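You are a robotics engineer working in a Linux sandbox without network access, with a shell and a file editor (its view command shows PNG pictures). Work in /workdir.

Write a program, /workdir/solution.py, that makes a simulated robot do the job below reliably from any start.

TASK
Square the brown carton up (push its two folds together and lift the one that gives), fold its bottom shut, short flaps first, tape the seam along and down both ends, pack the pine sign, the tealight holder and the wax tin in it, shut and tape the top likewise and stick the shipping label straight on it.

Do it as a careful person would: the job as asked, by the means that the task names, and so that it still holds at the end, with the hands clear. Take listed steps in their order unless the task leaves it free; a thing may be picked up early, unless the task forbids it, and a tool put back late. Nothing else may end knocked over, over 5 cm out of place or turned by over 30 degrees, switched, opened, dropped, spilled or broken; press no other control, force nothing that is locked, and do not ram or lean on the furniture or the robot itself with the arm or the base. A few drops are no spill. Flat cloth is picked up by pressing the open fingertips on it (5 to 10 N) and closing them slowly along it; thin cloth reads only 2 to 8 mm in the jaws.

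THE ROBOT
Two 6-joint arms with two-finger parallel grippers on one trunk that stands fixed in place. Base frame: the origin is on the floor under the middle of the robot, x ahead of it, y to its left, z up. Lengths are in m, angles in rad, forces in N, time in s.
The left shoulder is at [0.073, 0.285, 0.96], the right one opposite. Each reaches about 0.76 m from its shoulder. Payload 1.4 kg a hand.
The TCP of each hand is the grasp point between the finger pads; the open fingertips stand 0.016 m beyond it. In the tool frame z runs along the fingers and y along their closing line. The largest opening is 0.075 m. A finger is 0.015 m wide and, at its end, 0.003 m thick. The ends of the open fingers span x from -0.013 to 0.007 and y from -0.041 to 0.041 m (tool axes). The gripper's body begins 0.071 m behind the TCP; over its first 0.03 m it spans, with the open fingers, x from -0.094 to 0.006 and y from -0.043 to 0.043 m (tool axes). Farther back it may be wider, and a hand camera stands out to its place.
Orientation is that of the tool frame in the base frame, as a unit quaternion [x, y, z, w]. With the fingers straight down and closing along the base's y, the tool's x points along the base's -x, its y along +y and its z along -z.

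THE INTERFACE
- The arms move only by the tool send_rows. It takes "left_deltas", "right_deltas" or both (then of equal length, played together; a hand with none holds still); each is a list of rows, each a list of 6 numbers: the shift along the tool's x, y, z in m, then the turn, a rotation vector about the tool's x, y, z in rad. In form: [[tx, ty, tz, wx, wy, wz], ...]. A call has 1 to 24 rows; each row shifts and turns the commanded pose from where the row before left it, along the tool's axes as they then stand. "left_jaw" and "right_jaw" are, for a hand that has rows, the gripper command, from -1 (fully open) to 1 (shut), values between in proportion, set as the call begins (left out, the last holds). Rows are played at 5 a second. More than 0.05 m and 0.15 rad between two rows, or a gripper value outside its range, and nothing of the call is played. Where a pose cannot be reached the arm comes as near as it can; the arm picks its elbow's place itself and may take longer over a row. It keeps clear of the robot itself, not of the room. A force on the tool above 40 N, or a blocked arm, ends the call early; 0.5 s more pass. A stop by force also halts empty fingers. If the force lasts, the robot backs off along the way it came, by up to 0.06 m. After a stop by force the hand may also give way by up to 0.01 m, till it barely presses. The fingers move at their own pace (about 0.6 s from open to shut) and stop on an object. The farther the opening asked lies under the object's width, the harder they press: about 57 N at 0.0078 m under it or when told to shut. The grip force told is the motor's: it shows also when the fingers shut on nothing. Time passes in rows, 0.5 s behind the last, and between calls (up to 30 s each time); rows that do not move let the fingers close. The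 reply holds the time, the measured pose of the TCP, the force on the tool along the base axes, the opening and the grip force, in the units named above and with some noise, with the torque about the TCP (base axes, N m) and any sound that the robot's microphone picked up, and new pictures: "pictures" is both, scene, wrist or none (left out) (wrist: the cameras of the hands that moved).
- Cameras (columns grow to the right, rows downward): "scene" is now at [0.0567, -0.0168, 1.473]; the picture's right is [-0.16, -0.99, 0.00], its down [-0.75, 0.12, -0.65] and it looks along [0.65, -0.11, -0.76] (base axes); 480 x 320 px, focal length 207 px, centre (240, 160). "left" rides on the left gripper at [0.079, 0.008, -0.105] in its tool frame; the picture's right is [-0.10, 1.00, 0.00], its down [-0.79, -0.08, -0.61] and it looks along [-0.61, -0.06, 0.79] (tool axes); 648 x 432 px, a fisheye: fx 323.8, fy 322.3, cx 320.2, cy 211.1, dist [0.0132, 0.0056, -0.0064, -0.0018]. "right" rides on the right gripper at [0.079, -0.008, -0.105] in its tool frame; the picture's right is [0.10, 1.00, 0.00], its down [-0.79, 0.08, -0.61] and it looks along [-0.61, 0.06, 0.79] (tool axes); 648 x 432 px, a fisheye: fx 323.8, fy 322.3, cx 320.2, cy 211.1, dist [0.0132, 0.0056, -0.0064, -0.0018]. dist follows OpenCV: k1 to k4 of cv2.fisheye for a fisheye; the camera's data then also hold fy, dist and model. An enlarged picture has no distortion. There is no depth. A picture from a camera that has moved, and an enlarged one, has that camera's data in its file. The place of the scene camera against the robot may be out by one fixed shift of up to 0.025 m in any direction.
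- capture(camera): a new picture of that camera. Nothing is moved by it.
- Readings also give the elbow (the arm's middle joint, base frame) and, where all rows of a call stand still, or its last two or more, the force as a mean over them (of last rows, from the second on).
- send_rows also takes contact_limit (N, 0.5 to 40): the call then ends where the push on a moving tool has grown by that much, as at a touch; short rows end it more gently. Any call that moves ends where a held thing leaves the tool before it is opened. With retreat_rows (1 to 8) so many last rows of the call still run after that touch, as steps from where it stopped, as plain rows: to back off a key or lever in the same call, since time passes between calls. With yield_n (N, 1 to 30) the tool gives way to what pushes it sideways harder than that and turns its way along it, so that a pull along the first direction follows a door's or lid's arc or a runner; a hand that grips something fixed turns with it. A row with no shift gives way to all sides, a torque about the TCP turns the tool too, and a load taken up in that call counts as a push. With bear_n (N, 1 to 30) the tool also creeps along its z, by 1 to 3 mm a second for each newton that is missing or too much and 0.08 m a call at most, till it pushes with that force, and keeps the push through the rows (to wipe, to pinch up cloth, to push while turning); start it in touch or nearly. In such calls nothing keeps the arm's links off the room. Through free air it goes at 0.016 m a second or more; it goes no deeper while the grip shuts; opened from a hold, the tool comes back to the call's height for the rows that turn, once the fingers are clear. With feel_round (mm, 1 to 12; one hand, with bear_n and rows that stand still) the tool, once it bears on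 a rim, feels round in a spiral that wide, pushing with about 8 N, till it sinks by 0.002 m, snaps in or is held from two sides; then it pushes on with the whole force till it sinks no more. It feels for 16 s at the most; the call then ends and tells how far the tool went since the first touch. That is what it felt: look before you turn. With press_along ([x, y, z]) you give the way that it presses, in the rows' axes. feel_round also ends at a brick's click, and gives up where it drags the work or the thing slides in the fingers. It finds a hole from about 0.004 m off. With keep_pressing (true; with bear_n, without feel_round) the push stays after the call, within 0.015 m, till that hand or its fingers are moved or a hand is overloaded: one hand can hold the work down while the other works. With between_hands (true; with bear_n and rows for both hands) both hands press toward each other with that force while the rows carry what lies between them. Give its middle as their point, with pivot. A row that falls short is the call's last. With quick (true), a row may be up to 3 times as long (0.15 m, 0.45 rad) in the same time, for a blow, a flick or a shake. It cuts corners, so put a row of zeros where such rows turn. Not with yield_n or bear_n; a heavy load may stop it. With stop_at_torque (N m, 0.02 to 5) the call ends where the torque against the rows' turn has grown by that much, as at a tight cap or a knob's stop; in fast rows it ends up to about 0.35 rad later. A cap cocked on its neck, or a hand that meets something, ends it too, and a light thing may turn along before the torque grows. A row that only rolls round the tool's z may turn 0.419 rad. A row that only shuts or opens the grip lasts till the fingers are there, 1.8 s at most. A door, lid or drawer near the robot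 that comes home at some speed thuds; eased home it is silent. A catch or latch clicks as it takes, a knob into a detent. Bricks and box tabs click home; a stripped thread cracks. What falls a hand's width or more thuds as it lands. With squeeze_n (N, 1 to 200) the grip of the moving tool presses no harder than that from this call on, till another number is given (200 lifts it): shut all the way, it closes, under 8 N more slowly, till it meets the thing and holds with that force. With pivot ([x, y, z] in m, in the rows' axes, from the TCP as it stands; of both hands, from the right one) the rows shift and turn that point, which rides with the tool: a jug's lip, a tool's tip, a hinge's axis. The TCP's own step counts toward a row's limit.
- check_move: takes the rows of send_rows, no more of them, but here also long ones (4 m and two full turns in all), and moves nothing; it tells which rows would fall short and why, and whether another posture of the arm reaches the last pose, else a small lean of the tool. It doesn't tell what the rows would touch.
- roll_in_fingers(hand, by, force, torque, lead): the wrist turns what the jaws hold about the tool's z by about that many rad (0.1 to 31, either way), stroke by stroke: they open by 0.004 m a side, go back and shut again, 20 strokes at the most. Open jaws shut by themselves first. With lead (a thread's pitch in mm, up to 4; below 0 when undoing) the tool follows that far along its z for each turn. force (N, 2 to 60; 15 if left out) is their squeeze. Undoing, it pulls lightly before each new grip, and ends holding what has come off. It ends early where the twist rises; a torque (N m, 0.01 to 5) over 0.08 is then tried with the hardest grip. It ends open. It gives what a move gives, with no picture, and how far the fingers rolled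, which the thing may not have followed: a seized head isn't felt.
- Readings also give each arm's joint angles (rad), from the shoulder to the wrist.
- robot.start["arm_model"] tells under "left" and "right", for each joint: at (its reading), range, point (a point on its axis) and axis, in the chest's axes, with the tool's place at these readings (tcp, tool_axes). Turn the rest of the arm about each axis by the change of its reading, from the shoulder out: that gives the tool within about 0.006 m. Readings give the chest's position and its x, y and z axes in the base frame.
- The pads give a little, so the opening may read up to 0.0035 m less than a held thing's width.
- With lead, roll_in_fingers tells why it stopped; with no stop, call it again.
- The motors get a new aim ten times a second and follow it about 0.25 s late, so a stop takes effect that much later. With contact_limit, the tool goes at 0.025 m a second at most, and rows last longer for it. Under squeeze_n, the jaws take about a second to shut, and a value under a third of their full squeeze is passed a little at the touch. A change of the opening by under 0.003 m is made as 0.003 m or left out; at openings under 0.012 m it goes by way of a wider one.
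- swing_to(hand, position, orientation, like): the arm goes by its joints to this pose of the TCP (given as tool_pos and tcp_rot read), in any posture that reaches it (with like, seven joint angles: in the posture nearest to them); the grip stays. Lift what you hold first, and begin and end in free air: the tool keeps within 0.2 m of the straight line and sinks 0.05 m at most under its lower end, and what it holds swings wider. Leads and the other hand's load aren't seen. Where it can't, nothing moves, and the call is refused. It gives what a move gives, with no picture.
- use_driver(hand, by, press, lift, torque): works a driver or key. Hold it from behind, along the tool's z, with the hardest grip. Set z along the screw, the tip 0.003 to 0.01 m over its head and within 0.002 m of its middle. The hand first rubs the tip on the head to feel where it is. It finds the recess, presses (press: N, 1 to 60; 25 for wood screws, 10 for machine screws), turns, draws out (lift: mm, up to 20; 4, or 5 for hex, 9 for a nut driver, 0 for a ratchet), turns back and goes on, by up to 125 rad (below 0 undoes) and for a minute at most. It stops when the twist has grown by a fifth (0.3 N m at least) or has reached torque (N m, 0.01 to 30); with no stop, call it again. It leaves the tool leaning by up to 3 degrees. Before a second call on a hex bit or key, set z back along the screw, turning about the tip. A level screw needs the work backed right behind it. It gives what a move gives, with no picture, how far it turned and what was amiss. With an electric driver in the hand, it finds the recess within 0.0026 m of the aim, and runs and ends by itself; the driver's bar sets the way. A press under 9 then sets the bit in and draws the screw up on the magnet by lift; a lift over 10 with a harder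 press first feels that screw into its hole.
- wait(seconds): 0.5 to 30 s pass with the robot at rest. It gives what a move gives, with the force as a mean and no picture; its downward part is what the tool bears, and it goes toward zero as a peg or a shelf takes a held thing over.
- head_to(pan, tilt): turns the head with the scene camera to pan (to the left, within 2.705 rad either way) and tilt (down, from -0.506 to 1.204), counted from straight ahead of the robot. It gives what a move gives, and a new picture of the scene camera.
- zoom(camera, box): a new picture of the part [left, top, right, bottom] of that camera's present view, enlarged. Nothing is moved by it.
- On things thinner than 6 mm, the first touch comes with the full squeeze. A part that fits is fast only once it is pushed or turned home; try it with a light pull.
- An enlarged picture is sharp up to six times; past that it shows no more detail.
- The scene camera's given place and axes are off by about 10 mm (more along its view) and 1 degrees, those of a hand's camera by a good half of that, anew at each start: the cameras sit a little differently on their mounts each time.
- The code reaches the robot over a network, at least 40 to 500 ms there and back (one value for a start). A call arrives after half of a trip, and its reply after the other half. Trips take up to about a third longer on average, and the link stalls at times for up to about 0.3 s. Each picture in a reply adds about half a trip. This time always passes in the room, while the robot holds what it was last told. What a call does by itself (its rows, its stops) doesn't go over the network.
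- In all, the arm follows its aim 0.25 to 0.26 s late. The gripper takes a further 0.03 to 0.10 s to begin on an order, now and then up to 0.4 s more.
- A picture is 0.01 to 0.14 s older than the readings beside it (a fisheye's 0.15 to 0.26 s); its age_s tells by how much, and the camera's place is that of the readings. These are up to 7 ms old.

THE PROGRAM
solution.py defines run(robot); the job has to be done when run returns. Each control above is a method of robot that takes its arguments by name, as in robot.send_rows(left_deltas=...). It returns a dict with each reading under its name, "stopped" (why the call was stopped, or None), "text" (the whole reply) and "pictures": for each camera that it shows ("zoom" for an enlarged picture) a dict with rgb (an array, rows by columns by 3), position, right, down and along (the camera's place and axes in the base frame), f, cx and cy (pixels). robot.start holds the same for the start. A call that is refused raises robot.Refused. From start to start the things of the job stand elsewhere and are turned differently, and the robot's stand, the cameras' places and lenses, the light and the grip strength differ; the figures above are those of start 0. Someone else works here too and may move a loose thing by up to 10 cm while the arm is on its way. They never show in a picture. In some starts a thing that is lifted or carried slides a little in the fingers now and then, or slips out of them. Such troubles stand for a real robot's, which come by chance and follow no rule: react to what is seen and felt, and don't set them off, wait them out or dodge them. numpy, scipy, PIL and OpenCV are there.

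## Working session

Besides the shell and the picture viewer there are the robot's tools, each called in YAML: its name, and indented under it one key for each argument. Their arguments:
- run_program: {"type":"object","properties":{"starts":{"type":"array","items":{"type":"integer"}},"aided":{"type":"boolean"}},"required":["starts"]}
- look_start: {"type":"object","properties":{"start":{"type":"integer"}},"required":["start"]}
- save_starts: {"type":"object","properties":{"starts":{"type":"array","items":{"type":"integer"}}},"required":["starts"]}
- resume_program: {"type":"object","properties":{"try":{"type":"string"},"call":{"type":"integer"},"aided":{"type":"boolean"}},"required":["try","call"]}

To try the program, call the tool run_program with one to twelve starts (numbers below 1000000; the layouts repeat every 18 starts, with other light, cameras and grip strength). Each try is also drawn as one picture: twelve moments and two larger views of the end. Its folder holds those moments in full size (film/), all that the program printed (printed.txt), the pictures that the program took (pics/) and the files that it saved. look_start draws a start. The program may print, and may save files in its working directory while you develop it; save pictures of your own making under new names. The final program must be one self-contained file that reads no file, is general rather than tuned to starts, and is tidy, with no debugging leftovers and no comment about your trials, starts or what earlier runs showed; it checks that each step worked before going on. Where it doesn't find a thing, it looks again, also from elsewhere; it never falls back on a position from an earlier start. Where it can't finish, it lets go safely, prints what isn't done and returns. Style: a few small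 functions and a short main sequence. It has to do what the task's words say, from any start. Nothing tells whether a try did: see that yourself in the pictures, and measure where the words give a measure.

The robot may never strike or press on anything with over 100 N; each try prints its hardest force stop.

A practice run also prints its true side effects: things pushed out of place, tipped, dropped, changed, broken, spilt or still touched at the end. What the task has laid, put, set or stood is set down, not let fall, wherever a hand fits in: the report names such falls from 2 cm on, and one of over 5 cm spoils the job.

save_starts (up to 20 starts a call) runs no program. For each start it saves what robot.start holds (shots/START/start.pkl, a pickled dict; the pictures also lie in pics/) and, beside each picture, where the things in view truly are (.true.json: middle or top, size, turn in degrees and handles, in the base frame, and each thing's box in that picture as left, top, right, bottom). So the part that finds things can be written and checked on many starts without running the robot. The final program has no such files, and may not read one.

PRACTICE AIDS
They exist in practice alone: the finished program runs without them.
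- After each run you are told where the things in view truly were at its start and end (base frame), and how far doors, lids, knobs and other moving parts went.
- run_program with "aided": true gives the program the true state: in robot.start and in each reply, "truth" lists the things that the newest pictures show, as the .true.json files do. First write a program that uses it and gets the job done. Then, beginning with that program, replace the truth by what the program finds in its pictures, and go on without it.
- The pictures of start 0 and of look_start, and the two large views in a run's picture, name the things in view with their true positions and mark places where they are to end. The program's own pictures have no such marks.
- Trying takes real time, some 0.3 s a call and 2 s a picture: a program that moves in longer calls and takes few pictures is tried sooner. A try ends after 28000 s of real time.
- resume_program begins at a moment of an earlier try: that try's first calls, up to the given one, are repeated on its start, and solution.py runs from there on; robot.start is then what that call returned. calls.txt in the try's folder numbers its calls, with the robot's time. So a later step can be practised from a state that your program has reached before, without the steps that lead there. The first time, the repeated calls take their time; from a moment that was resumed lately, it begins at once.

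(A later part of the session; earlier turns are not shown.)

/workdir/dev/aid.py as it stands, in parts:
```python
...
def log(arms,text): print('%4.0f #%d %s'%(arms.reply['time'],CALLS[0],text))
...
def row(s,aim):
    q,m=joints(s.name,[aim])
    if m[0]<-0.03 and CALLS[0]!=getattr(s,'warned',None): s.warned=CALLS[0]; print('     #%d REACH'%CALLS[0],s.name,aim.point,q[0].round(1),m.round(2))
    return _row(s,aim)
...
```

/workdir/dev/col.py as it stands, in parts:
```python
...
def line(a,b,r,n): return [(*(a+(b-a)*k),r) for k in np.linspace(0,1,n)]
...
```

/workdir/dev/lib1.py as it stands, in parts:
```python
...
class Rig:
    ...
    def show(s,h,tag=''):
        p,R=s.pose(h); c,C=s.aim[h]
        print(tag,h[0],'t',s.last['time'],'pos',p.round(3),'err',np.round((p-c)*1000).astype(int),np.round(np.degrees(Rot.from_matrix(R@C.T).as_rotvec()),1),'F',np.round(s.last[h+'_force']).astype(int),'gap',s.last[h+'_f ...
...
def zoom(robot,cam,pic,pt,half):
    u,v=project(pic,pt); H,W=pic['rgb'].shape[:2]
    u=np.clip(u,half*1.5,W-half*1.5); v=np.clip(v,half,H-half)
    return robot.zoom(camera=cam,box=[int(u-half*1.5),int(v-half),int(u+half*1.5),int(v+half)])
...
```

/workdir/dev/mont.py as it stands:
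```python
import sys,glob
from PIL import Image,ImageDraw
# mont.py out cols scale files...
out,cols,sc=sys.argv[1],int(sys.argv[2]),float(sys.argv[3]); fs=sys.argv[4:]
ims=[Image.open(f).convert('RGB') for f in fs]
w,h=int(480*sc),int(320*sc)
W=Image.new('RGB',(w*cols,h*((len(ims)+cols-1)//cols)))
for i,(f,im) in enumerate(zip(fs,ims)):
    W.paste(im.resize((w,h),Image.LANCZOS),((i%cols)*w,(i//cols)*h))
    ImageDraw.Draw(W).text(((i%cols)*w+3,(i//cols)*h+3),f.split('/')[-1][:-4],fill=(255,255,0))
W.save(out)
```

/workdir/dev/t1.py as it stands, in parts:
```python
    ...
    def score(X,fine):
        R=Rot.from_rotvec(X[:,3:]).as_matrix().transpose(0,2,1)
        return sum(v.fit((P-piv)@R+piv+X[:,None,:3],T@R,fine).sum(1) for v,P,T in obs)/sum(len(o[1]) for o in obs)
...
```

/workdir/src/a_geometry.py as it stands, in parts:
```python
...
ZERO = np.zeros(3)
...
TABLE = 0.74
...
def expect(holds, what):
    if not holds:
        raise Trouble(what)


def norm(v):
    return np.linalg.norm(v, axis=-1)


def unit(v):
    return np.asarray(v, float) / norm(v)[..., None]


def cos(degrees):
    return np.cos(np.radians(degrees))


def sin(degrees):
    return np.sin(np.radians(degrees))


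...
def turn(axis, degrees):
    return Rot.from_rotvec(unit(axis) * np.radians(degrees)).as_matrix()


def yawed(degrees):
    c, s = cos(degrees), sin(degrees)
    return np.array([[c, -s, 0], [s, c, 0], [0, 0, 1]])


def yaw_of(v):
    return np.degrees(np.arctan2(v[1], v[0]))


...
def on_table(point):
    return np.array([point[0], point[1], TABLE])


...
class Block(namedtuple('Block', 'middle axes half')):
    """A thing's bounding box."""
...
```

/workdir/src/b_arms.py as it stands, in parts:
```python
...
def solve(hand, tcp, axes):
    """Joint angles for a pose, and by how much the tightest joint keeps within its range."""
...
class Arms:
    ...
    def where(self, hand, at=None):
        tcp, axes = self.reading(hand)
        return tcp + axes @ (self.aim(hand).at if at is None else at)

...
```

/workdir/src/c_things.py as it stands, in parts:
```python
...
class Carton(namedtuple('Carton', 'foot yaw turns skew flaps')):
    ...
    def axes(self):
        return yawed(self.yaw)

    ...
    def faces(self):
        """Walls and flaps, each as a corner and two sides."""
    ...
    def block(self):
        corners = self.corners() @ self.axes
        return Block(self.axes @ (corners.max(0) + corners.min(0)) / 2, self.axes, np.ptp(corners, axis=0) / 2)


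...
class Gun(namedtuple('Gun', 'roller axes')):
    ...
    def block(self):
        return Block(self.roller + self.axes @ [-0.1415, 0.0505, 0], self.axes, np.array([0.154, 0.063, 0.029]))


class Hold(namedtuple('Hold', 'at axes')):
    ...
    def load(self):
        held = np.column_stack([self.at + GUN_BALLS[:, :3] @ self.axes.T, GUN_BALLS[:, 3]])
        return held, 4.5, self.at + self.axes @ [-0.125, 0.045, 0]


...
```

run_program:
  starts: [0,14]
  aided: true

```text
start 0: the program ran to its end; ended at 10 s after 9 calls; force stops 0; side effects: none; picture: runs/066_start0/film.png
truly, at the start (base frame, m): pine sign middle [0.582, -0.487, 0.764], turned -94.0 degrees; brown carton inside top [0.386, -0.092, 0.818], turned -93.0 degrees; tealight holder middle [0.458, -0.525, 0.775], turned -100.0 degrees; wax tin middle [0.468, -0.427, 0.769], turned -96.0 degrees; shipping label middle [0.628, 0.351, 0.83], turned -87.0 degrees; brown carton left bottom flap middle [0.347, -0.06, 0.748], turned to 0.0 degrees (shut 90.0, open 0.0); brown carton front bottom flap middle [0.341, -0.09, 0.742], turned to 0.0 degrees (shut 90.0, open 0.0); brown carton left wall middle [0.432, -0.064, 0.748], turned to 2.0 degrees (shut 90.0, open 0.0); brown carton back bottom flap middle [0.334, -0.239, 0.751], turned to 0.0 degrees (shut 90.0, open 0.0); brown carton left top flap middle [0.516, -0.068, 0.748], turned to 0.0 degrees (shut 90.0, open 0.0); brown carton right bottom flap middle [0.337, -0.27, 0.744], turned to -0.0 degrees (shut 90.0, open 0.0); brown carton front top flap middle [0.519, -0.098, 0.742], turned to 0.0 degrees (shut 90.0, open 0.0); brown carton back wall middle [0.423, -0.244, 0.751], turned to 178.0 degrees (shut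 90.0, open 0.0); red work board middle [0.513, -0.48, 0.747], turned -96.0 degrees; brown carton back top flap middle [0.512, -0.248, 0.751], turned to 0.0 degrees (shut 90.0, open 0.0); red tape gun middle [0.562, 0.208, 0.784], turned 3.0 degrees
truly, at the end (base frame, m): brown carton middle [0.43, -0.094, 0.742], turned -93.0 degrees; pine sign middle [0.582, -0.487, 0.764], turned -94.0 degrees; brown carton inside top [0.386, -0.092, 0.818], turned -93.0 degrees; tealight holder middle [0.458, -0.525, 0.775], turned -100.0 degrees; wax tin middle [0.468, -0.427, 0.769], turned -96.0 degrees; shipping label middle [0.628, 0.351, 0.83], turned -87.0 degrees; brown carton right bottom flap middle [0.337, -0.27, 0.744], turned to -0.0 degrees (shut 90.0, open 0.0); brown carton back bottom flap middle [0.334, -0.239, 0.751], turned to 0.0 degrees (shut 90.0, open 0.0); red work board middle [0.513, -0.48, 0.747], turned -96.0 degrees; brown carton right wall middle [0.421, -0.274, 0.744], turned to 2.0 degrees (shut 90.0, open 0.0); brown carton back wall middle [0.423, -0.244, 0.751], turned to 178.0 degrees (shut 90.0, open 0.0)
truly, parts that move: brown carton left bottom flap turns from 90 (shut) to 0 (open) degrees: 0 at the start, 0 to 0 on the way, 0 at the end; brown carton front bottom flap turns from 90 (shut) to 0 (open) degrees: 0 at the start, 0 to 0 on the way, 0 at the end; brown carton left wall turns from 90 (shut) to 0 (open) degrees: 2 at the start, 2 to 2 on the way, 2 at the end; brown carton back bottom flap turns from 90 (shut) to 0 (open) degrees: 0 at the start, 0 to 0 on the way, 0 at the end; brown carton left top flap turns from 90 (shut) to 0 (open) degrees: 0 at the start, 0 to 0 on the way, 0 at the end; brown carton right bottom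 flap turns from 90 (shut) to 0 (open) degrees: -0 at the start, -0 to -0 on the way, -0 at the end; brown carton front top flap turns from 90 (shut) to 0 (open) degrees: 0 at the start, 0 to 0 on the way, 0 at the end; brown carton back wall turns from 90 (shut) to 0 (open) degrees: 178 at the start, 178 to 178 on the way, 178 at the end
no leaflet in truth
   6 #8 BOX 0 (0.431 -0.094) y-3 a2 
Traceback (most recent call last):
  File "solution.py", line 1028, in run
    try: main(arms,EYES(robot,arms))
         ~~~~^^^^^^^^^^^^^^^^^^^^^^^
  File "solution.py", line 1042, in main
    arms.park(); eyes.survey(); eyes.site=choose_site(arms,eyes.box); home=eyes.gun(); stand=gun_stand(arms,home)
                 ~~~~~~~~~~~^^
  File "solution.py", line 982, in survey
    s.lying_gun=true_gun(th['red tape gun'],np.eye(3)); T['gun']=s.lying_gun.block()
                         ~~^^^^^^^^^^^^^^^^
KeyError: 'red tape gun'

start 14: the program ran to its end; ended at 87 s after 40 calls; force stops 0; side effects: none; picture: runs/066_start14/film.png
truly, at the start (base frame, m): pine sign middle [0.267, -0.421, 0.764], turned 57.0 degrees; brown carton inside top [0.285, -0.005, 0.818], turned -90.0 degrees; tealight holder middle [0.394, -0.45, 0.775], turned 51.0 degrees; wax tin middle [0.337, -0.53, 0.769], turned 55.0 degrees; shipping label middle [0.405, 0.357, 0.83], turned -90.0 degrees; brown carton left bottom flap middle [0.245, 0.025, 0.748], turned to 0.0 degrees (shut 90.0, open 0.0); brown carton left wall middle [0.33, 0.025, 0.748], turned to 2.0 degrees (shut 90.0, open 0.0); brown carton front bottom flap middle [0.241, -0.005, 0.742], turned to 0.0 degrees (shut 90.0, open 0.0); brown carton left top flap middle [0.415, 0.025, 0.748], turned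 to 0.0 degrees (shut 90.0, open 0.0); brown carton front top flap middle [0.419, -0.005, 0.742], turned to 0.0 degrees (shut 90.0, open 0.0); brown carton right bottom flap middle [0.245, -0.185, 0.744], turned to -0.0 degrees (shut 90.0, open 0.0); brown carton back bottom flap middle [0.241, -0.155, 0.751], turned to 0.0 degrees (shut 90.0, open 0.0); red tape gun middle [0.333, 0.217, 0.784], turned 0.0 degrees; brown carton back wall middle [0.33, -0.155, 0.751], turned to 178.0 degrees (shut 90.0, open 0.0); red work board middle [0.324, -0.462, 0.747], turned 55.0 degrees; brown carton back top flap middle [0.419, -0.155, 0.751], turned to 0.0 degrees (shut 90.0, open 0.0)
truly, at the end (base frame, m): brown carton middle [0.333, -0.009, 0.742], turned -91.0 degrees; pine sign middle [0.267, -0.421, 0.764], turned 57.0 degrees; brown carton inside top [0.288, -0.009, 0.818], turned -91.0 degrees; tealight holder middle [0.394, -0.45, 0.775], turned 51.0 degrees; wax tin middle [0.337, -0.53, 0.769], turned 55.0 degrees; shipping label middle [0.405, 0.357, 0.83], turned -90.0 degrees; red work board middle [0.324, -0.462, 0.747], turned 55.0 degrees; label feeder middle [0.431, 0.357, 0.792], turned -90.0 degrees; black work board middle [0.34, 0.285, 0.747], turned -90.0 degrees; red tape gun middle [0.333, 0.217, 0.784], turned 0.0 degrees; brown carton right bottom flap middle [0.246, -0.189, 0.744], turned to -0.0 degrees (shut 90.0, open 0.0); brown carton right wall middle [0.331, -0.19, 0.744], turned to 2.0 degrees (shut 90.0, open 0.0); brown carton back bottom flap middle [0.243, -0.159, 0.751], turned to 0.0 degrees (shut 90.0, open 0.0); brown carton back wall middle [0.331, -0.159, 0.751], turned to 178.0 degrees (shut 90.0, open 0.0); scrap tray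 middle [0.358, 0.81, 0.752], turned -90.0 degrees; brown carton right top flap middle [0.416, -0.19, 0.744], turned to -0.0 degrees (shut 90.0, open 0.0)
truly, parts that move: brown carton left bottom flap turns from 90 (shut) to 0 (open) degrees: 0 at the start, 0 to 0 on the way, 0 at the end; brown carton left wall turns from 90 (shut) to 0 (open) degrees: 2 at the start, 2 to 2 on the way, 2 at the end; brown carton front bottom flap turns from 90 (shut) to 0 (open) degrees: 0 at the start, 0 to 0 on the way, 0 at the end; brown carton left top flap turns from 90 (shut) to 0 (open) degrees: 0 at the start, 0 to 0 on the way, 0 at the end; brown carton front top flap turns from 90 (shut) to 0 (open) degrees: 0 at the start, 0 to 0 on the way, 0 at the end; brown carton right bottom flap turns from 90 (shut) to 0 (open) degrees: -0 at the start, -0 to -0 on the way, -0 at the end; brown carton back bottom flap turns from 90 (shut) to 0 (open) degrees: 0 at the start, 0 to 0 on the way, 0 at the end; brown carton back wall turns from 90 (shut) to 0 (open) degrees: 178 at the start, 178 to 178 on the way, 178 at the end
no leaflet in truth
   6 #8 BOX 0 (0.330 -0.005) y-0 a2 
site [ 0.33 -0.01] stand [0.238 0.161] -70
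     #10 REACH left [ 0.33 -0.08  0.79] [-0.8  0.8  2.5 -1.3 -0.2 -2.1] [-0.06]
     #12 REACH left [ 0.33 -0.08  0.79] [-0.8  0.8  2.5 -1.3 -0.2 -2.1] [-0.06]
     #28 REACH left [ 0.352 -0.159  0.863] [-0.9  0.7  2.2 -1.  -0.2 -2.1] [-0.04]
     #30 REACH left [ 0.33 -0.16  0.84] [-0.9  0.8  2.2 -1.  -0.2 -2.2] [-0.12]
```

```bash
cd /workdir; ls shots/3 shots/3/pics; python3 dev/mont.py pics/a.png 4 0.8 $(for s in 1 2 3 4 5 6 7 8 9 10 11 12 13 15 16 17; do ls shots/$s/pics/*scene.png|head -1; done)
```

```text
shots/3:
pics
start.pkl

shots/3/pics:
000_left.json
000_left.png
000_left.true.json
000_right.json
000_right.png
000_right.true.json
000_scene.json
000_scene.png
000_scene.true.json
```

View /workdir/pics/a.png

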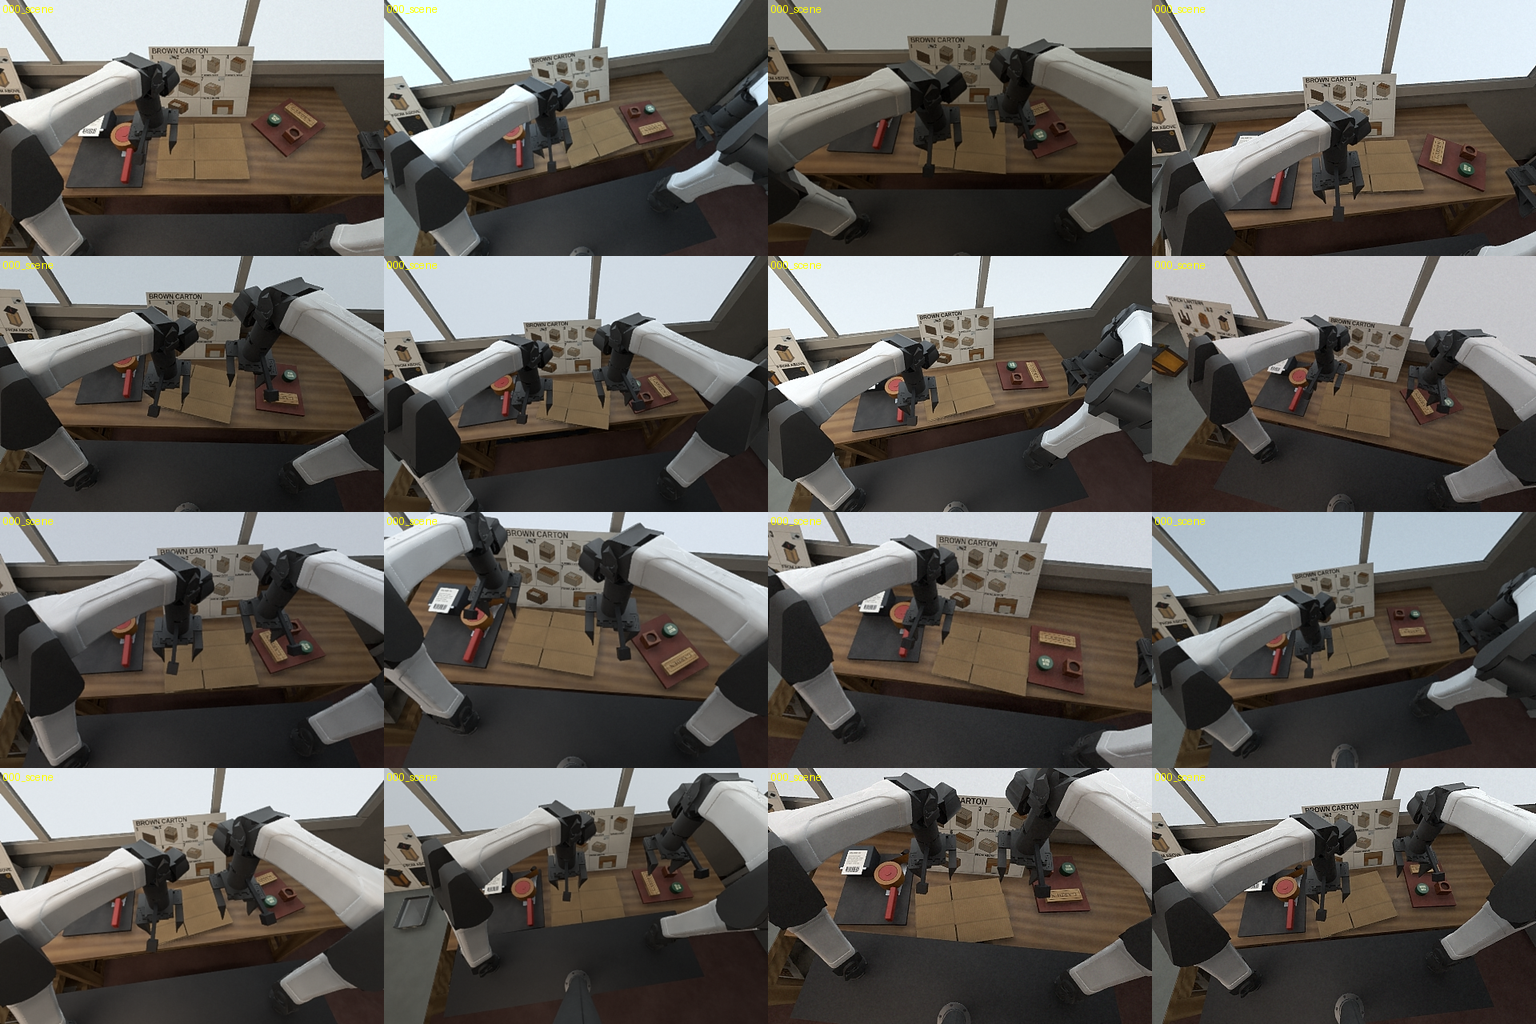

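```bash
cd /workdir; cat > dev/t2.py <<'E'
import pickle,glob,sys,time
exec(open('/workdir/src/a_geometry.py').read())
ims=[]
for r in sorted(glob.glob('runs/064*')):
    D=pickle.load(open(r+'/data.pkl','rb')); row=[]
    for d in D[1:4]:
        x=np.log(cv2.GaussianBlur(d['pic']['rgb'].astype(np.float32),(0,0),1.0)+4)
        a=x[...,0]-x[...,1]; b=x[...,1]-x[...,2]
        if d is D[1]:
            v=x.mean(2); m=(v>np.percentile(v,90))&(np.abs(a)<0.15)&(np.abs(b)<0.25); w=np.median(x[m],0); print(r,'white',np.exp(w).round())
        row.append(np.dstack([(a-w[0]+w[1])*200+50,(b-w[1]+w[2])*200+50,(x.mean(2)-w.mean())*90+230]).clip(0,255).astype(np.uint8))
    th={t['name']:t for d in D[:4] for t in d['truth']}
    ims.append(np.hstack(row))
im=np.vstack(ims[:3])
cv2.imwrite('pics/a.png',np.hstack([cv2.applyColorMap(im[:,:,0],cv2.COLORMAP_TURBO)]))
cv2.imwrite('pics/b.png',np.hstack([cv2.applyColorMap(im[:,:,1],cv2.COLORMAP_TURBO)]))
a=cv2.imread('pics/a.png');b=cv2.imread('pics/b.png'); cv2.imwrite('pics/a.png',np.vstack([a[:320],b[:320],a[640:],b[640:]]))
E
python3 dev/t2.py
```

```text
runs/064_start0 white [197. 184. 160.]
runs/064_start11 white [176. 169. 157.]
runs/064_start14 white [179. 173. 159.]
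runs/064_start17 white [171. 162. 148.]
runs/064_start3 white [143. 132. 112.]
runs/064_start4 white [180. 171. 156.]
```

View /workdir/pics/a.png

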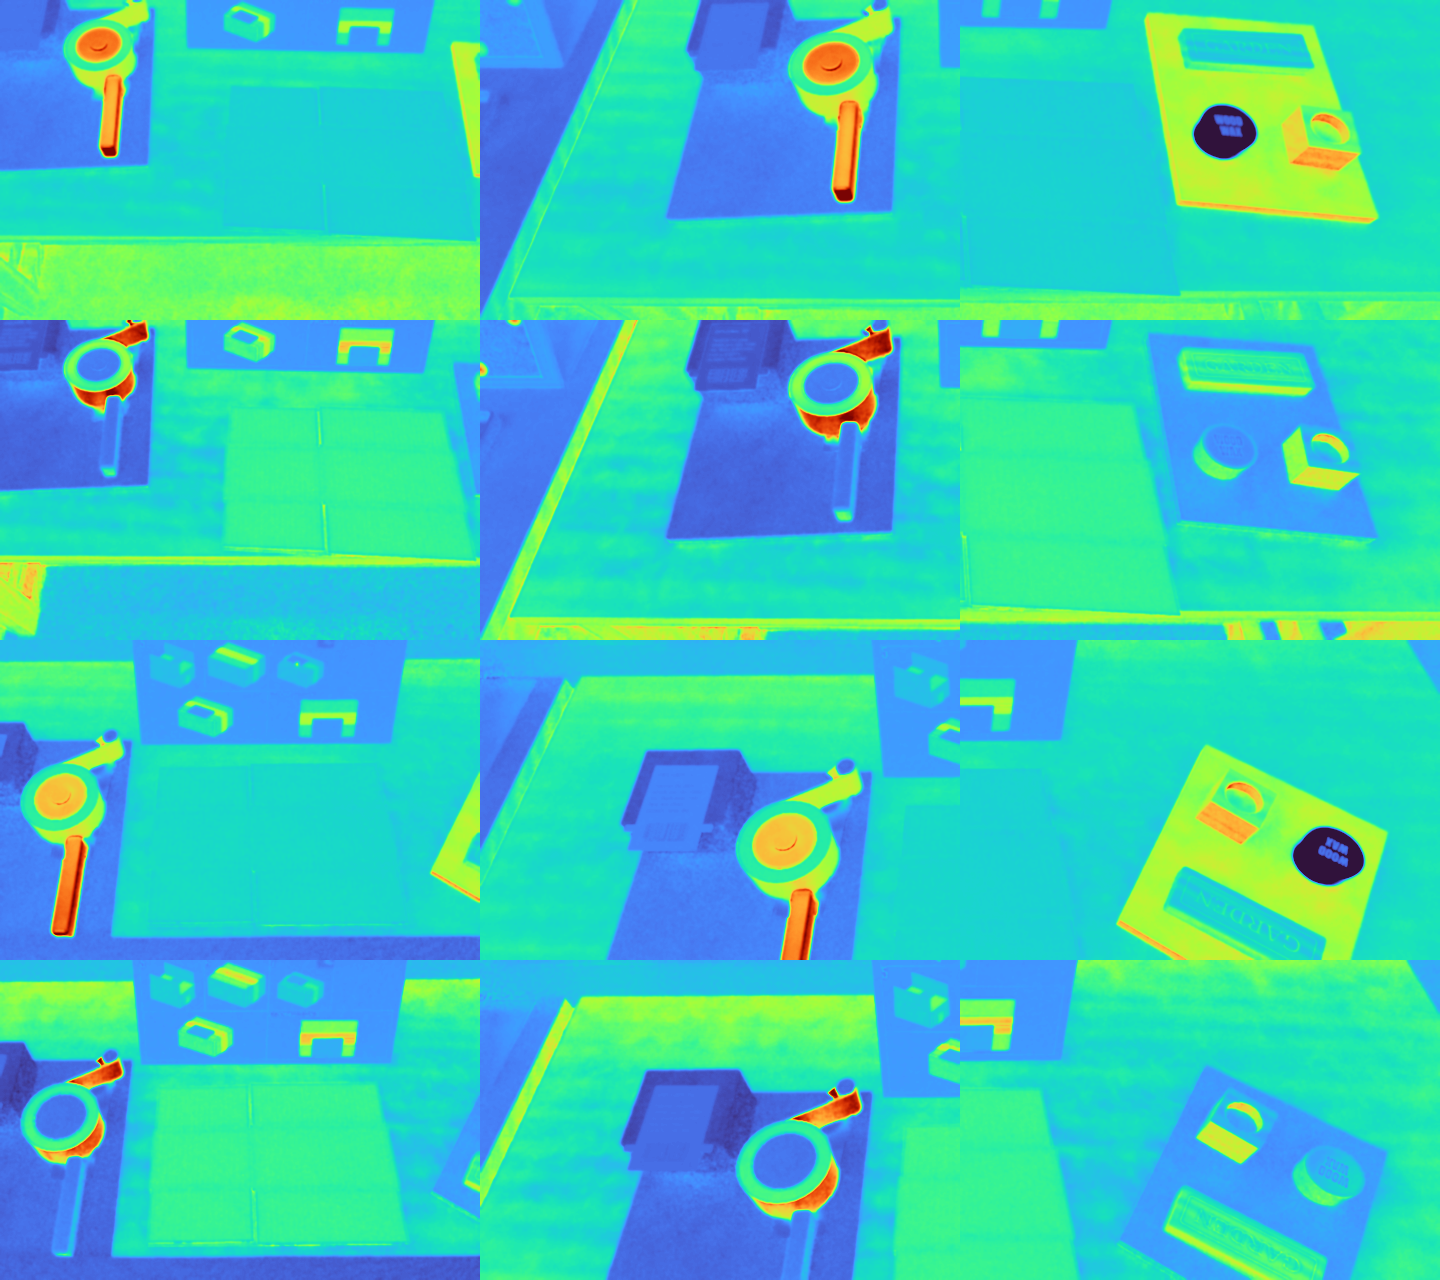

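```bash
cd /workdir; cat > dev/t2.py <<'E'
import pickle,glob,sys,time
exec(open('/workdir/src/a_geometry.py').read())
fs=[sorted(glob.glob('runs/%s*/pics/*zoom.png'%r))[k] for r,k in (('033',0),('043',-1),('048',-1),('053',-1),('057',-1),('043',4))]
rows=[]
for f in fs:
    rgb=cv2.imread(f)[...,::-1]; x=np.log(cv2.GaussianBlur(rgb.astype(np.float32),(0,0),1.0)+4)
    a=x[...,0]-x[...,1]; b=x[...,1]-x[...,2]; v=x.mean(2); m=(v>np.percentile(v,70))&(np.abs(a)<0.1)&(np.abs(b)<0.2)&(b>0.05); w=np.median(x[m],0)
    a=a-w[0]+w[1]; b=b-w[1]+w[2]; hue=np.degrees(np.arctan2(b,a)); sat=np.hypot(a,b)
    h=cv2.applyColorMap(((hue-40)*6.4).clip(0,255).astype(np.uint8),cv2.COLORMAP_TURBO); h[sat<0.15]=0
    rows.append(np.vstack([rgb[...,::-1],h]))
cv2.imwrite('pics/a.png',np.vstack([np.hstack(rows[:3]),np.hstack(rows[3:])]))
E
python3 dev/t2.py
```

```text
(no output)
```

View /workdir/pics/a.png

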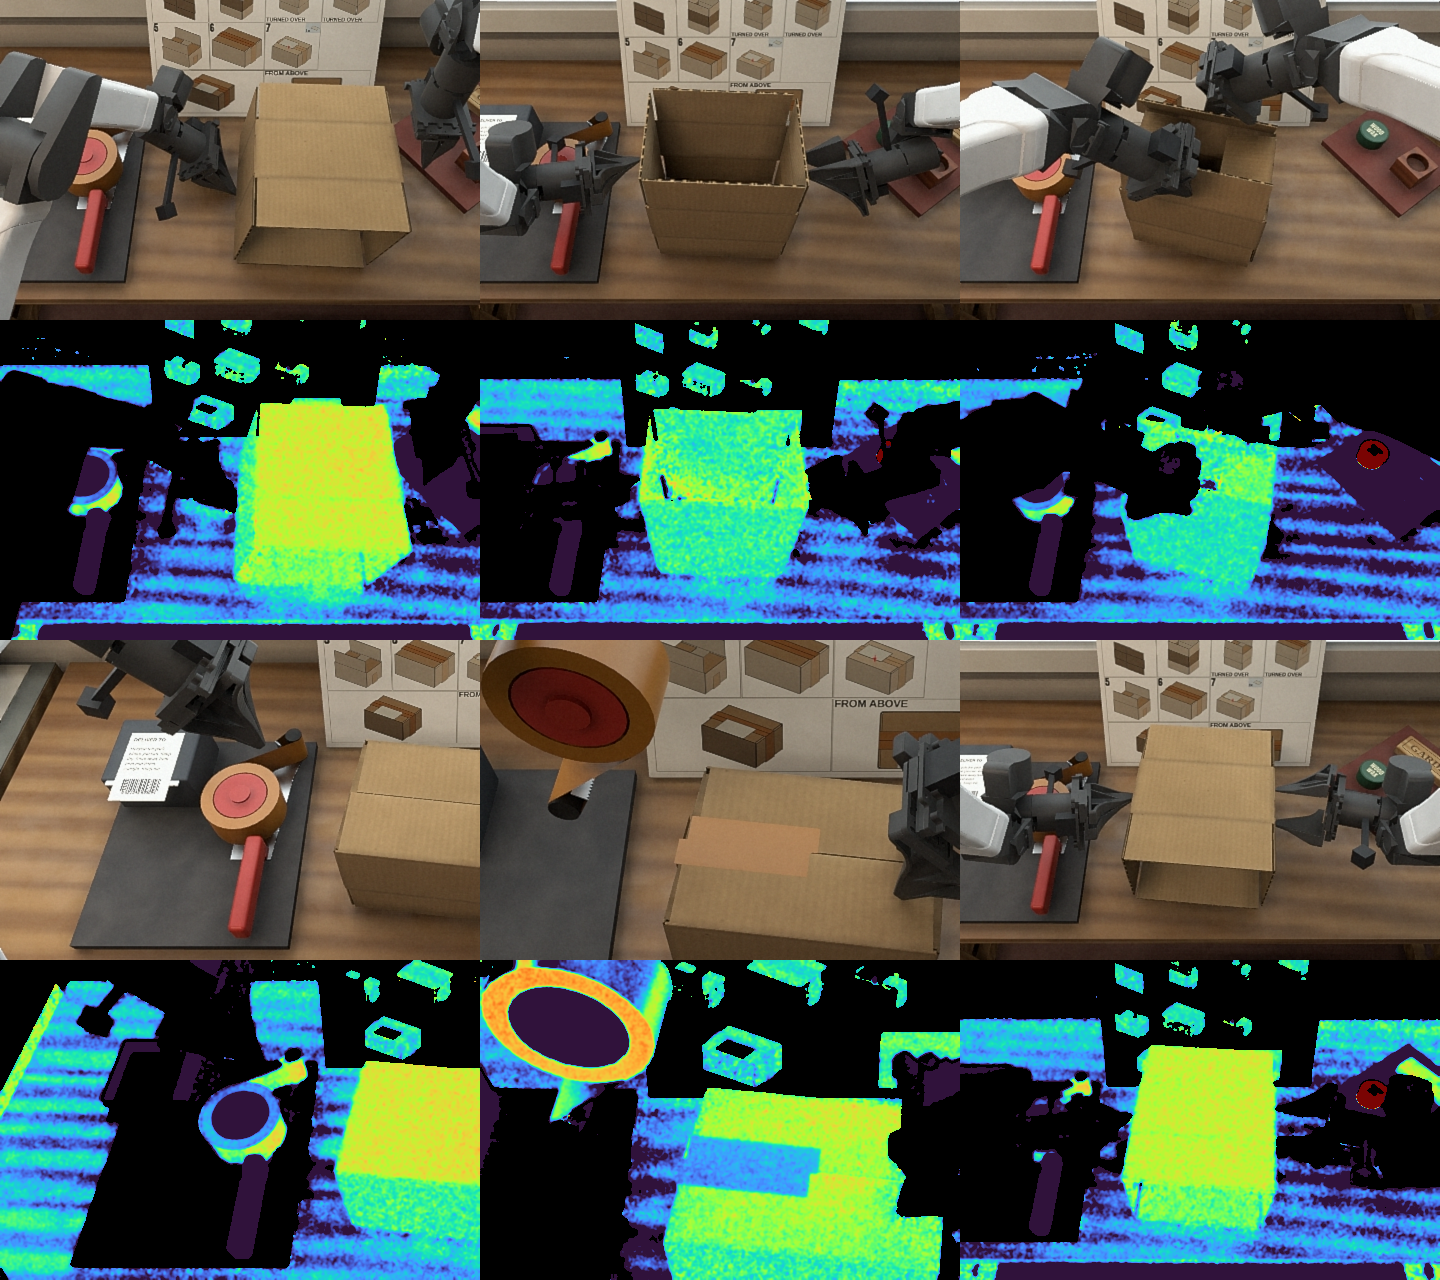

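```bash
cd /workdir; cat > dev/t2.py <<'E'
import pickle,glob,sys,time
exec(open('/workdir/src/a_geometry.py').read())
np.set_printoptions(precision=2,suppress=True,linewidth=200)
def tone(rgb):
    x=np.log(cv2.GaussianBlur(rgb.astype(np.float32),(0,0),1.0)+4); return np.dstack([x.mean(2),x[...,0]-x[...,1],x[...,1]-x[...,2]])
def proj(p,P):
    d=np.array(P)-p['position']; return np.stack([p['cx']+p['f']*(d@p['right'])/(d@p['along']),p['cy']+p['f']*(d@p['down'])/(d@p['along'])],-1)
out={}
for r in sorted(glob.glob('runs/064*')):
    D=pickle.load(open(r+'/data.pkl','rb')); p=D[0]['pic']; t=tone(p['rgb'])
    G=np.array([[x,y,0.74] for x in np.arange(0.36,0.66,0.01) for y in np.arange(-0.75,0.55,0.01)]); uv=proj(p,G).astype(int); s=t[uv[:,1],uv[:,0]]
    w=np.median(s[(s[:,1]>0.15)&(s[:,2]>0.25)],0); print(r,w)
    # k-means per zoom
    S=np.vstack([(tone(d['pic']['rgb'])-w)[::3,::3].reshape(-1,3) for d in D[1:4]]).astype(np.float32)
    out[r]=S
im=np.zeros((2*400,3*500,3),np.uint8)
for i,(r,S) in enumerate(out.items()):
    H=np.histogram2d(-S[:,2],S[:,1],bins=(400,500),range=((-0.5,0.5),(-0.6,0.65)))[0]; H=cv2.GaussianBlur(H,(0,0),1.5)
    c=cv2.applyColorMap((np.log1p(H*20)*45).clip(0,255).astype(np.uint8),cv2.COLORMAP_INFERNO)
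    for a in np.arange(-0.6,0.61,0.2): cv2.line(c,(int((a+0.6)*400),0),(int((a+0.6)*400),399),(80,80,80)); 
    for b in np.arange(-0.4,0.41,0.2): cv2.line(c,(0,int((0.5-b)*400)),(499,int((0.5-b)*400)),(80,80,80))
    im[400*(i//3):400*(i//3+1),500*(i%3):500*(i%3+1)]=c
cv2.imwrite('pics/a.png',im)
E
python3 dev/t2.py
```

```text
runs/064_start0 [4.69 0.22 0.34]
runs/064_start11 [4.29 0.22 0.3 ]
runs/064_start14 [4.47 0.21 0.31]
runs/064_start17 [4.24 0.23 0.32]
runs/064_start3 [4.   0.24 0.38]
runs/064_start4 [4.68 0.2  0.31]
```

View /workdir/pics/a.png

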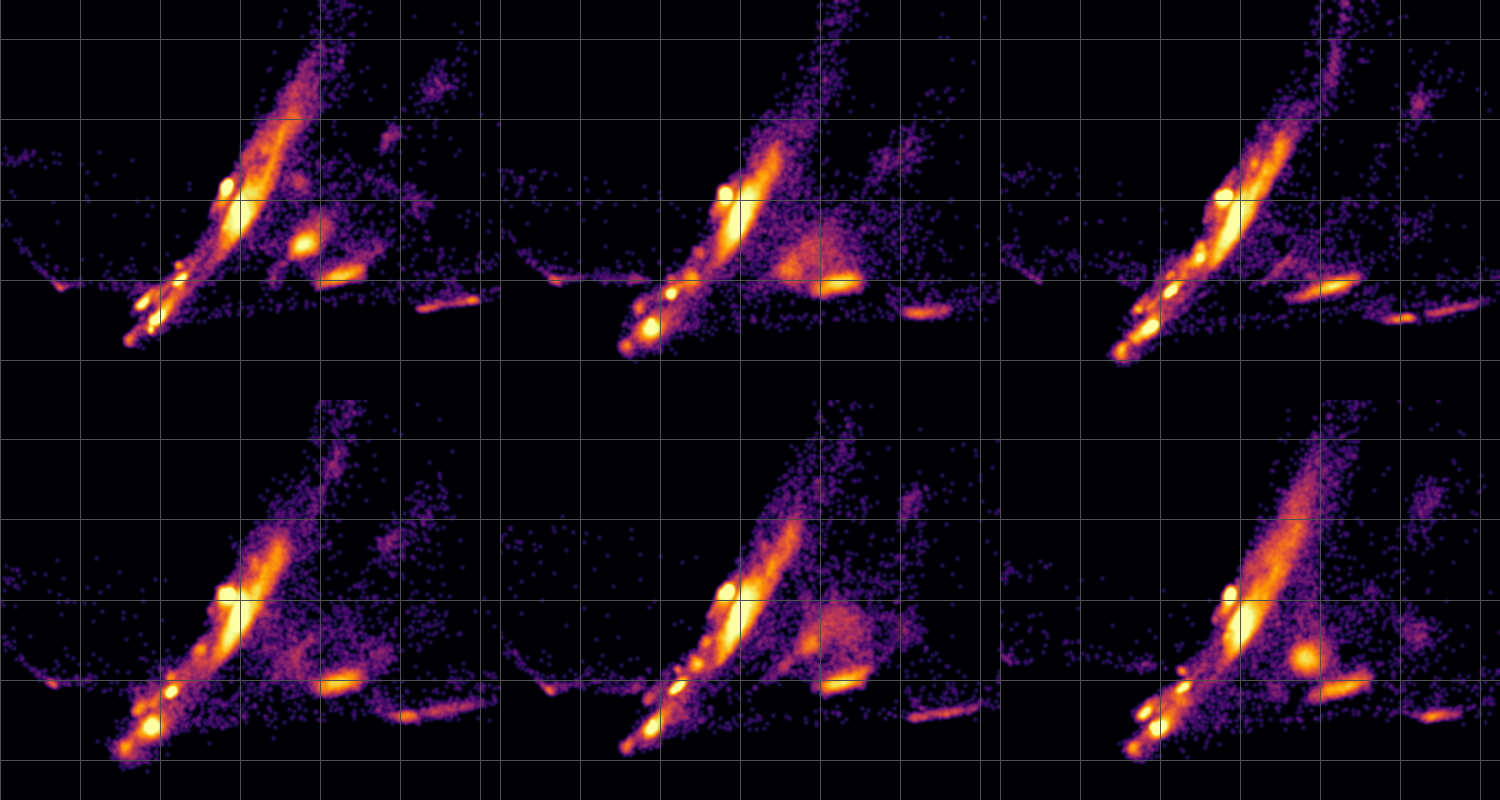

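```bash
cd /workdir; cat > src/d_eyes.py <<'E'
# ---------------------------------------------------------------- seeing

NOTHING = np.zeros((0, 2, 3))


def above(values, level, width):
    return 0.5 + 0.5 * np.tanh((values - level) / width)


def sides(faces):
    """The four sides of each face (corner, side, side), as lines (start, run)."""
    o, u, v = np.moveaxis(faces, 1, 0)
    return np.stack([np.concatenate([o, o + v, o, o + u]), np.concatenate([u, u, v, v])], 1)


def box_faces(block):
    """The top and the four upright faces of a block."""
    a, b, c = (2 * block.axes * block.half).T
    o = block.middle - (a + b + c) / 2
    return np.array([(o + c, a, b), (o, a, c), (o + b, a, c), (o, b, c), (o + a, b, c)])


def ring(middle, axes, radius, count=20):
    """A circle about the axes' z, as lines."""
    angles = np.linspace(0, 360, count + 1)
    points = middle + 1.008 * radius * (np.outer(cos(angles), axes[:, 0]) + np.outer(sin(angles), axes[:, 1]))
    return np.stack([points[:-1], np.diff(points, axis=0)], 1)


class Sketch:
    """Points on the edges and spots on the faces of a shape (faces, lines), as far as an eye sees them."""

    def __init__(self, shape, eye, pitch=0.008):
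        faces, self.pitch = shape[0], pitch
        lines = np.concatenate([sides(faces), shape[1]])
        counts = np.maximum(1, norm(lines[:, 1]) // pitch).astype(int)
        self.line = np.repeat(np.arange(len(lines)), counts)
        self.part = np.concatenate([(np.arange(n) + 0.5) / n for n in counts])[:, None]
        points = self.edges(shape)[0]
        keep = np.intersect1d(np.flatnonzero(self.in_sight(points, faces, eye)), np.unique(np.round(points / pitch * 1.3), axis=0, return_index=True)[1])
        self.line, self.part = self.line[keep], self.part[keep]
        self.points, self.ways = self.edges(shape)
        grid = np.array(list(itertools.product((np.arange(7) + 0.5) / 7, repeat=2)))
        spots = (faces[:, :1] + grid @ faces[:, 1:]).reshape(-1, 3)
        areas = np.abs((np.repeat(np.cross(faces[:, 1], faces[:, 2]), 49, 0) * unit(eye - spots)).sum(1)) / 49
        keep = self.in_sight(spots, faces, eye)
        self.spots, self.areas = spots[keep], areas[keep]

    def edges(self, shape):
        lines = np.concatenate([sides(shape[0]), shape[1]])[self.line]
        return lines[:, 0] + self.part * lines[:, 1], unit(lines[:, 1])

    @staticmethod
    def in_sight(points, faces, eye):
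        normals, rays = np.cross(faces[:, 1], faces[:, 2]), eye - points
        t = ((faces[:, 0] * normals).sum(1) - points @ normals.T) / (rays @ normals.T + 1e-15)
        hits = points[:, None] + t[..., None] * rays[:, None] - faces[:, 0]
        uv = np.einsum('pfi,fij->pfj', hits, np.linalg.pinv(faces[:, 1:]))
        return ~((t > 0.002) & (uv > 0).all(2) & (uv < 1).all(2)).any(1)


class View:
    """A picture of the head camera: where its pixels look, which colours and which edges they show."""

    def __init__(self, picture, mount=np.zeros(6), wood=None, hidden=()):
        self.picture, self.focal = picture, picture['f']
        self.centre = np.array([picture['cx'], picture['cy']]) - 0.5
        self.remount(mount)
        logs = np.log(cv2.GaussianBlur(picture['rgb'].astype(np.float32), (0, 0), 1.0) + 4)
        self.tone = np.array([logs.mean(2), logs[..., 0] - logs[..., 1], logs[..., 1] - logs[..., 2]])
        self.wood = self.wood_tone() if wood is None else wood
        self.open = np.ones(logs.shape[:2], np.float32)
        for ball in hidden:
            radius = self.focal * (ball[3] + 0.004) / max(0.1, (ball[:3] - self.eye) @ self.axes[:, 2])
            cv2.circle(self.open, tuple(np.clip(self.project(ball[:3]), -9999, 9999).astype(int).tolist()), int(radius), 0, -1)
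        down_slope, right_slope = np.gradient(self.tone * np.float32([1, 2, 1.5])[:, None, None], axis=(1, 2))
        xx, xy, yy = (right_slope ** 2).sum(0), (right_slope * down_slope).sum(0), (down_slope ** 2).sum(0)
        self.slopes = np.sqrt([np.abs(xx * float(sin(a) ** 2) - xy * float(sin(2 * a)) + yy * float(cos(a) ** 2)) for a in range(0, 180, 15)])
        edges = self.slopes / (self.slopes + 0.03)
        edges -= np.roll(edges, 6, 0)
        self.edges = {blur: np.array([(cv2.GaussianBlur(cv2.dilate(e, np.ones((blur, blur))), (0, 0), 0.4 * blur + 0.4) - 0.06) * self.open
                                      for e in edges]) for blur in (1, 5)}

    def remount(self, mount):
        """mount: how the camera really sits against what it tells, as a shift and a turn."""
        self.eye = self.picture['position'] + mount[:3]
        self.axes = Rot.from_rotvec(mount[3:]).as_matrix() @ np.column_stack([self.picture[k] for k in ('right', 'down', 'along')])

    def wood_tone(self):
        table = np.array(list(itertools.product(np.arange(0.36, 0.66, 0.01), np.arange(-0.75, 0.55, 0.01), [TABLE])))
        tones = np.column_stack([self.sample(t, self.project(table)) for t in self.tone])
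        return np.median(tones[(tones[:, 1] > 0.12) & (tones[:, 2] > 0.22)], 0)

    def colour(self, name):
        """How surely (0 to 1) each pixel has that colour; colours are told against the table's wood."""
        light, red, yellow = self.tone - self.wood[:, None, None]
        grey = above(-red, 0.1, 0.03) * above(-yellow, 0.14, 0.03) * above(red, -0.36, 0.03)
        return {'card': lambda: above(cv2.GaussianBlur(yellow - 2.1 * red, (0, 0), 1.5), 0.05, 0.035) * above(yellow, -0.1, 0.03) * above(red, -0.15, 0.03),
                'wood': lambda: above(-np.abs(yellow - 2.1 * red), -0.2, 0.04) * above(yellow, -0.12, 0.03) * above(light, -0.7, 0.1),
                'black': lambda: grey * above(-light, 0.0, 0.1),
                'white': lambda: grey * above(light, 0.2, 0.1),
                'maroon': lambda: above(red, 0.1, 0.03) * above(-yellow, 0.15, 0.02) * above(-red, -0.4, 0.03),
                'red': lambda: above(red - 0.5 * yellow, 0.45, 0.04) * above(-yellow, 0.1, 0.04),
                'walnut': lambda: above(red, 0.12, 0.03) * above(yellow, -0.14, 0.02),
                'green': lambda: above(-red, 0.38, 0.03)}[name]().astype(np.float32)

    def project(self, points):
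        d = (points - self.eye) @ self.axes
        return self.centre + self.focal * d[..., :2] / np.maximum(d[..., 2:], 0.05)

    def at_height(self, pixels, z):
        rays = ((pixels - self.centre) / self.focal) @ self.axes[:, :2].T + self.axes[:, 2]
        return self.eye + rays * (z - self.eye[2]) / np.minimum(rays[..., 2:], -0.01)

    @staticmethod
    def sample(image, pixels, layer=None):
        u, v = np.moveaxis(pixels, -1, 0).astype(np.float32)
        if layer is not None:
            height = image.shape[1]
            image, v = image.reshape(-1, image.shape[2]), np.where((v >= 0) & (v <= height - 1), v + height * layer, -9).astype(np.float32)
        shape = (-1, u.shape[-1])
        return cv2.remap(image, u.reshape(shape), v.reshape(shape), cv2.INTER_LINEAR).reshape(u.shape) if u.size else u

    def directed(self, points, ways):
        pixels = self.project(points)
        way = self.project(points + 0.002 * ways) - pixels
        return pixels, way, np.round(np.arctan2(way[..., 1], way[..., 0]) * 12 / np.pi).astype(int) % 12

    def match(self, sketch, paint, blur, pivot=ZERO, moves=np.zeros((1, 3))):
        """How well a sketch fits the edges and the paint, for each of the moves (x, y, yaw about pivot)."""
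        turns = Rot.from_euler('z', -moves[:, 2:], degrees=True).as_matrix()
        shifts = (pivot + moves * [1, 1, 0])[:, None]
        pixels, _, layer = self.directed((sketch.points - pivot) @ turns + shifts, sketch.ways @ turns)
        spots = self.sample(paint, self.project((sketch.spots - pivot) @ turns + shifts))
        return sketch.pitch * self.sample(self.edges[blur], pixels, layer).sum(1) + 25 * spots @ sketch.areas

    def paint(self, name):
        return (self.colour(name) - 0.5) * self.open

    def search(self, shape, x, paint, reach, swing, step=0.008, swing_step=5):
        """The best of the shape's placings x = (x, y, yaw, ...) on a grid, and its score."""
        shifts, yaws = np.arange(-(reach // step), reach // step + 1) * step, np.arange(-(swing // swing_step), swing // swing_step + 1) * swing_step
        moves = np.array(list(itertools.product(shifts, shifts, yaws)))
        scores = self.match(Sketch(shape(x), self.eye, 0.012), paint, 5, on_table(x), moves)
        return np.concatenate([x[:3] + moves[scores.argmax()], x[3:]]), scores.max()

    def sightings(self, shape, reach, pitch=0.006):
        """Look across the shape's edges for the picture's; gives a function for how far a shape's edges miss those."""
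        sketch = Sketch(shape, self.eye, pitch)
        pixels, way, layer = self.directed(sketch.points, sketch.ways)
        across, offsets = unit(way + 1e-9) @ [[0, 1], [-1, 0]], np.arange(-reach, reach + 0.1, 0.25)
        found = self.sample(self.edges[1], pixels[:, None] + offsets[:, None] * across[:, None], layer[:, None])
        nearest = (found * np.exp(-0.7 * (offsets / reach) ** 2)).argmax(1)
        seen = pixels + offsets[nearest, None] * across
        weight = np.clip(found[np.arange(len(found)), nearest], 0, 0.4) * (norm(way) * norm(sketch.points - self.eye) > 0.0005 * self.focal)
        return lambda shape: 2 * weight * ((self.project(sketch.edges(shape)[0]) - seen) * across).sum(1)

    def refine(self, shape, x, spread, reaches=(6, 3, 2)):
        """Fit the numbers x of a shape to the picture's edges; spread tells how far each may be off."""
        guess, spread = np.array(x, float), np.array(spread, float)
        x = np.zeros(len(guess))
        for reach in reaches:
            miss = self.sightings(shape(guess + x * spread), reach)
            x = adjust(lambda x: miss(shape(guess + x * spread)), x)
        return guess + x * spread

    def quality(self, shape, colour):
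        """How much of a shape is in view, how clear its edges are there, and how much of it has its colour."""
        sketch = Sketch(shape, self.eye)
        pixels, _, layer = self.directed(sketch.points, sketch.ways)
        shown, spots = self.sample(self.open, pixels), self.project(sketch.spots)
        areas = sketch.areas * self.sample(self.open, spots)
        return (shown.mean(), self.sample(self.edges[1], pixels, layer).sum() / (shown.sum() + 1),
                self.sample(self.colour(colour), spots) @ areas / (areas.sum() + 1e-9))

    def patch(self, colour, z, area, near, within):
        """The middle of the patch of a colour, taken to lie at height z, whose area comes nearest to the given one."""
        mask = cv2.morphologyEx((self.colour(colour) * self.open > 0.5).astype(np.uint8), cv2.MORPH_OPEN, np.ones((3, 3)))
        rows, columns = np.nonzero(mask)
        points = self.at_height(np.column_stack([columns, rows]), z)
        inside = (np.abs(points[:, :2] - near[:2]) < within).all(1)
        expect(inside.any(), f'nothing {colour} is in sight')
        labels, points = cv2.connectedComponents(mask)[1][rows, columns][inside], points[inside]
        areas = np.bincount(labels, ((points - self.eye) @ self.axes[:, 2]) ** 3 / (self.eye[2] - z) / self.focal ** 2)
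        return points[labels == np.abs(np.log(areas / area + 1e-6)).argmin()]


def adjust(misses, x):
    """Robust Gauss-Newton steps; x is scaled so that it is expected to be about 0 +- 1."""
    for _ in range(2):
        now = misses(x)
        slope = np.column_stack([(misses(x + 0.01 * e) - now) / 0.01 for e in np.eye(len(x))])
        step = np.zeros(len(x))
        for _ in range(6):
            weighted = slope.T / (1 + ((now + slope @ step) / 0.6) ** 2)
            step = np.linalg.solve(weighted @ slope + np.eye(len(x)), -weighted @ now - x)
        x = x + step
    return x


def slab(size, foot):
    """The shape, by (x, y, yaw), of a block that stands at height foot."""
    return lambda x: (box_faces(standing(x, size, foot)), NOTHING)


def standing(x, size, foot):
    return Block(np.array([x[0], x[1], foot + size[2] / 2]), yawed(x[2]), np.array(size) / 2)


def long_way(points):
    return yaw_of(np.linalg.eigh(np.cov(points[:, :2].T))[1][:, 1])


E
cat > dev/vt.py <<'E'
import pickle,glob,sys,time,re
for f in sorted(glob.glob('/workdir/src/[a-y]*.py')): exec(open(f).read())
exec(open('/workdir/dev/aid.py').read())
def load(r):
    out=[]
    with open(r+'/data.pkl','rb') as f:
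        while True:
            try: d=pickle.load(f)
            except EOFError: break
            out+=d if isinstance(d,list) else [d]
    for d in out:
        if d['pic']['rgb'].ndim<3: d['pic']['rgb']=cv2.imdecode(d['pic']['rgb'],1)
        d['th']={t['name']:t for t in d.get('truth') or []}
    return out
def draw(v,*shapes,scale=2,colour=(0,255,255)):
    im=cv2.resize(v.picture['rgb'],None,fx=scale,fy=scale,interpolation=cv2.INTER_CUBIC)
    im=(im*(0.6+0.4*cv2.resize(v.open,None,fx=scale,fy=scale))[...,None]).astype(np.uint8)
    for s in shapes:
        for u in v.project(Sketch(s,v.eye,0.006).points if isinstance(s,tuple) else s): cv2.circle(im,tuple(int(k) for k in np.round((u+0.5)*scale-0.5)),1 if scale>1 else 0,colour,-1)
    return im
def sheet(ims,cols,name='/workdir/pics/a.png'):
    ims=ims+[ims[0]*0]*(-len(ims)%cols); cv2.imwrite(name,np.vstack([np.hstack(ims[i:i+cols]) for i in range(0,len(ims),cols)])[...,::-1])
E
cat > dev/t2.py <<'E'
exec(open('/workdir/dev/vt.py').read())
ims=[]
cols=dict(card=(255,255,0),black=(0,0,255),white=(255,255,255),maroon=(128,0,128),red=(255,0,0),walnut=(255,128,0),green=(0,255,0))
for r in sorted(glob.glob('runs/064*'))[1:5]:
    D=load(r); t0=time.time(); v0=View(D[0]['pic']); t1=time.time()-t0
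    for d in (D[0],D[2],D[3]):
        v=View(d['pic'],wood=v0.wood); im=v.colour('wood')[...,None]*np.array([60,40,20.])
        for n,c in cols.items(): m=v.colour(n)[...,None]; im=im*(1-m)+m*c
        ims.append(im.astype(np.uint8))
print(t1); sheet(ims,3)
E
python3 dev/t2.py
```

```text
0.02753448486328125
```

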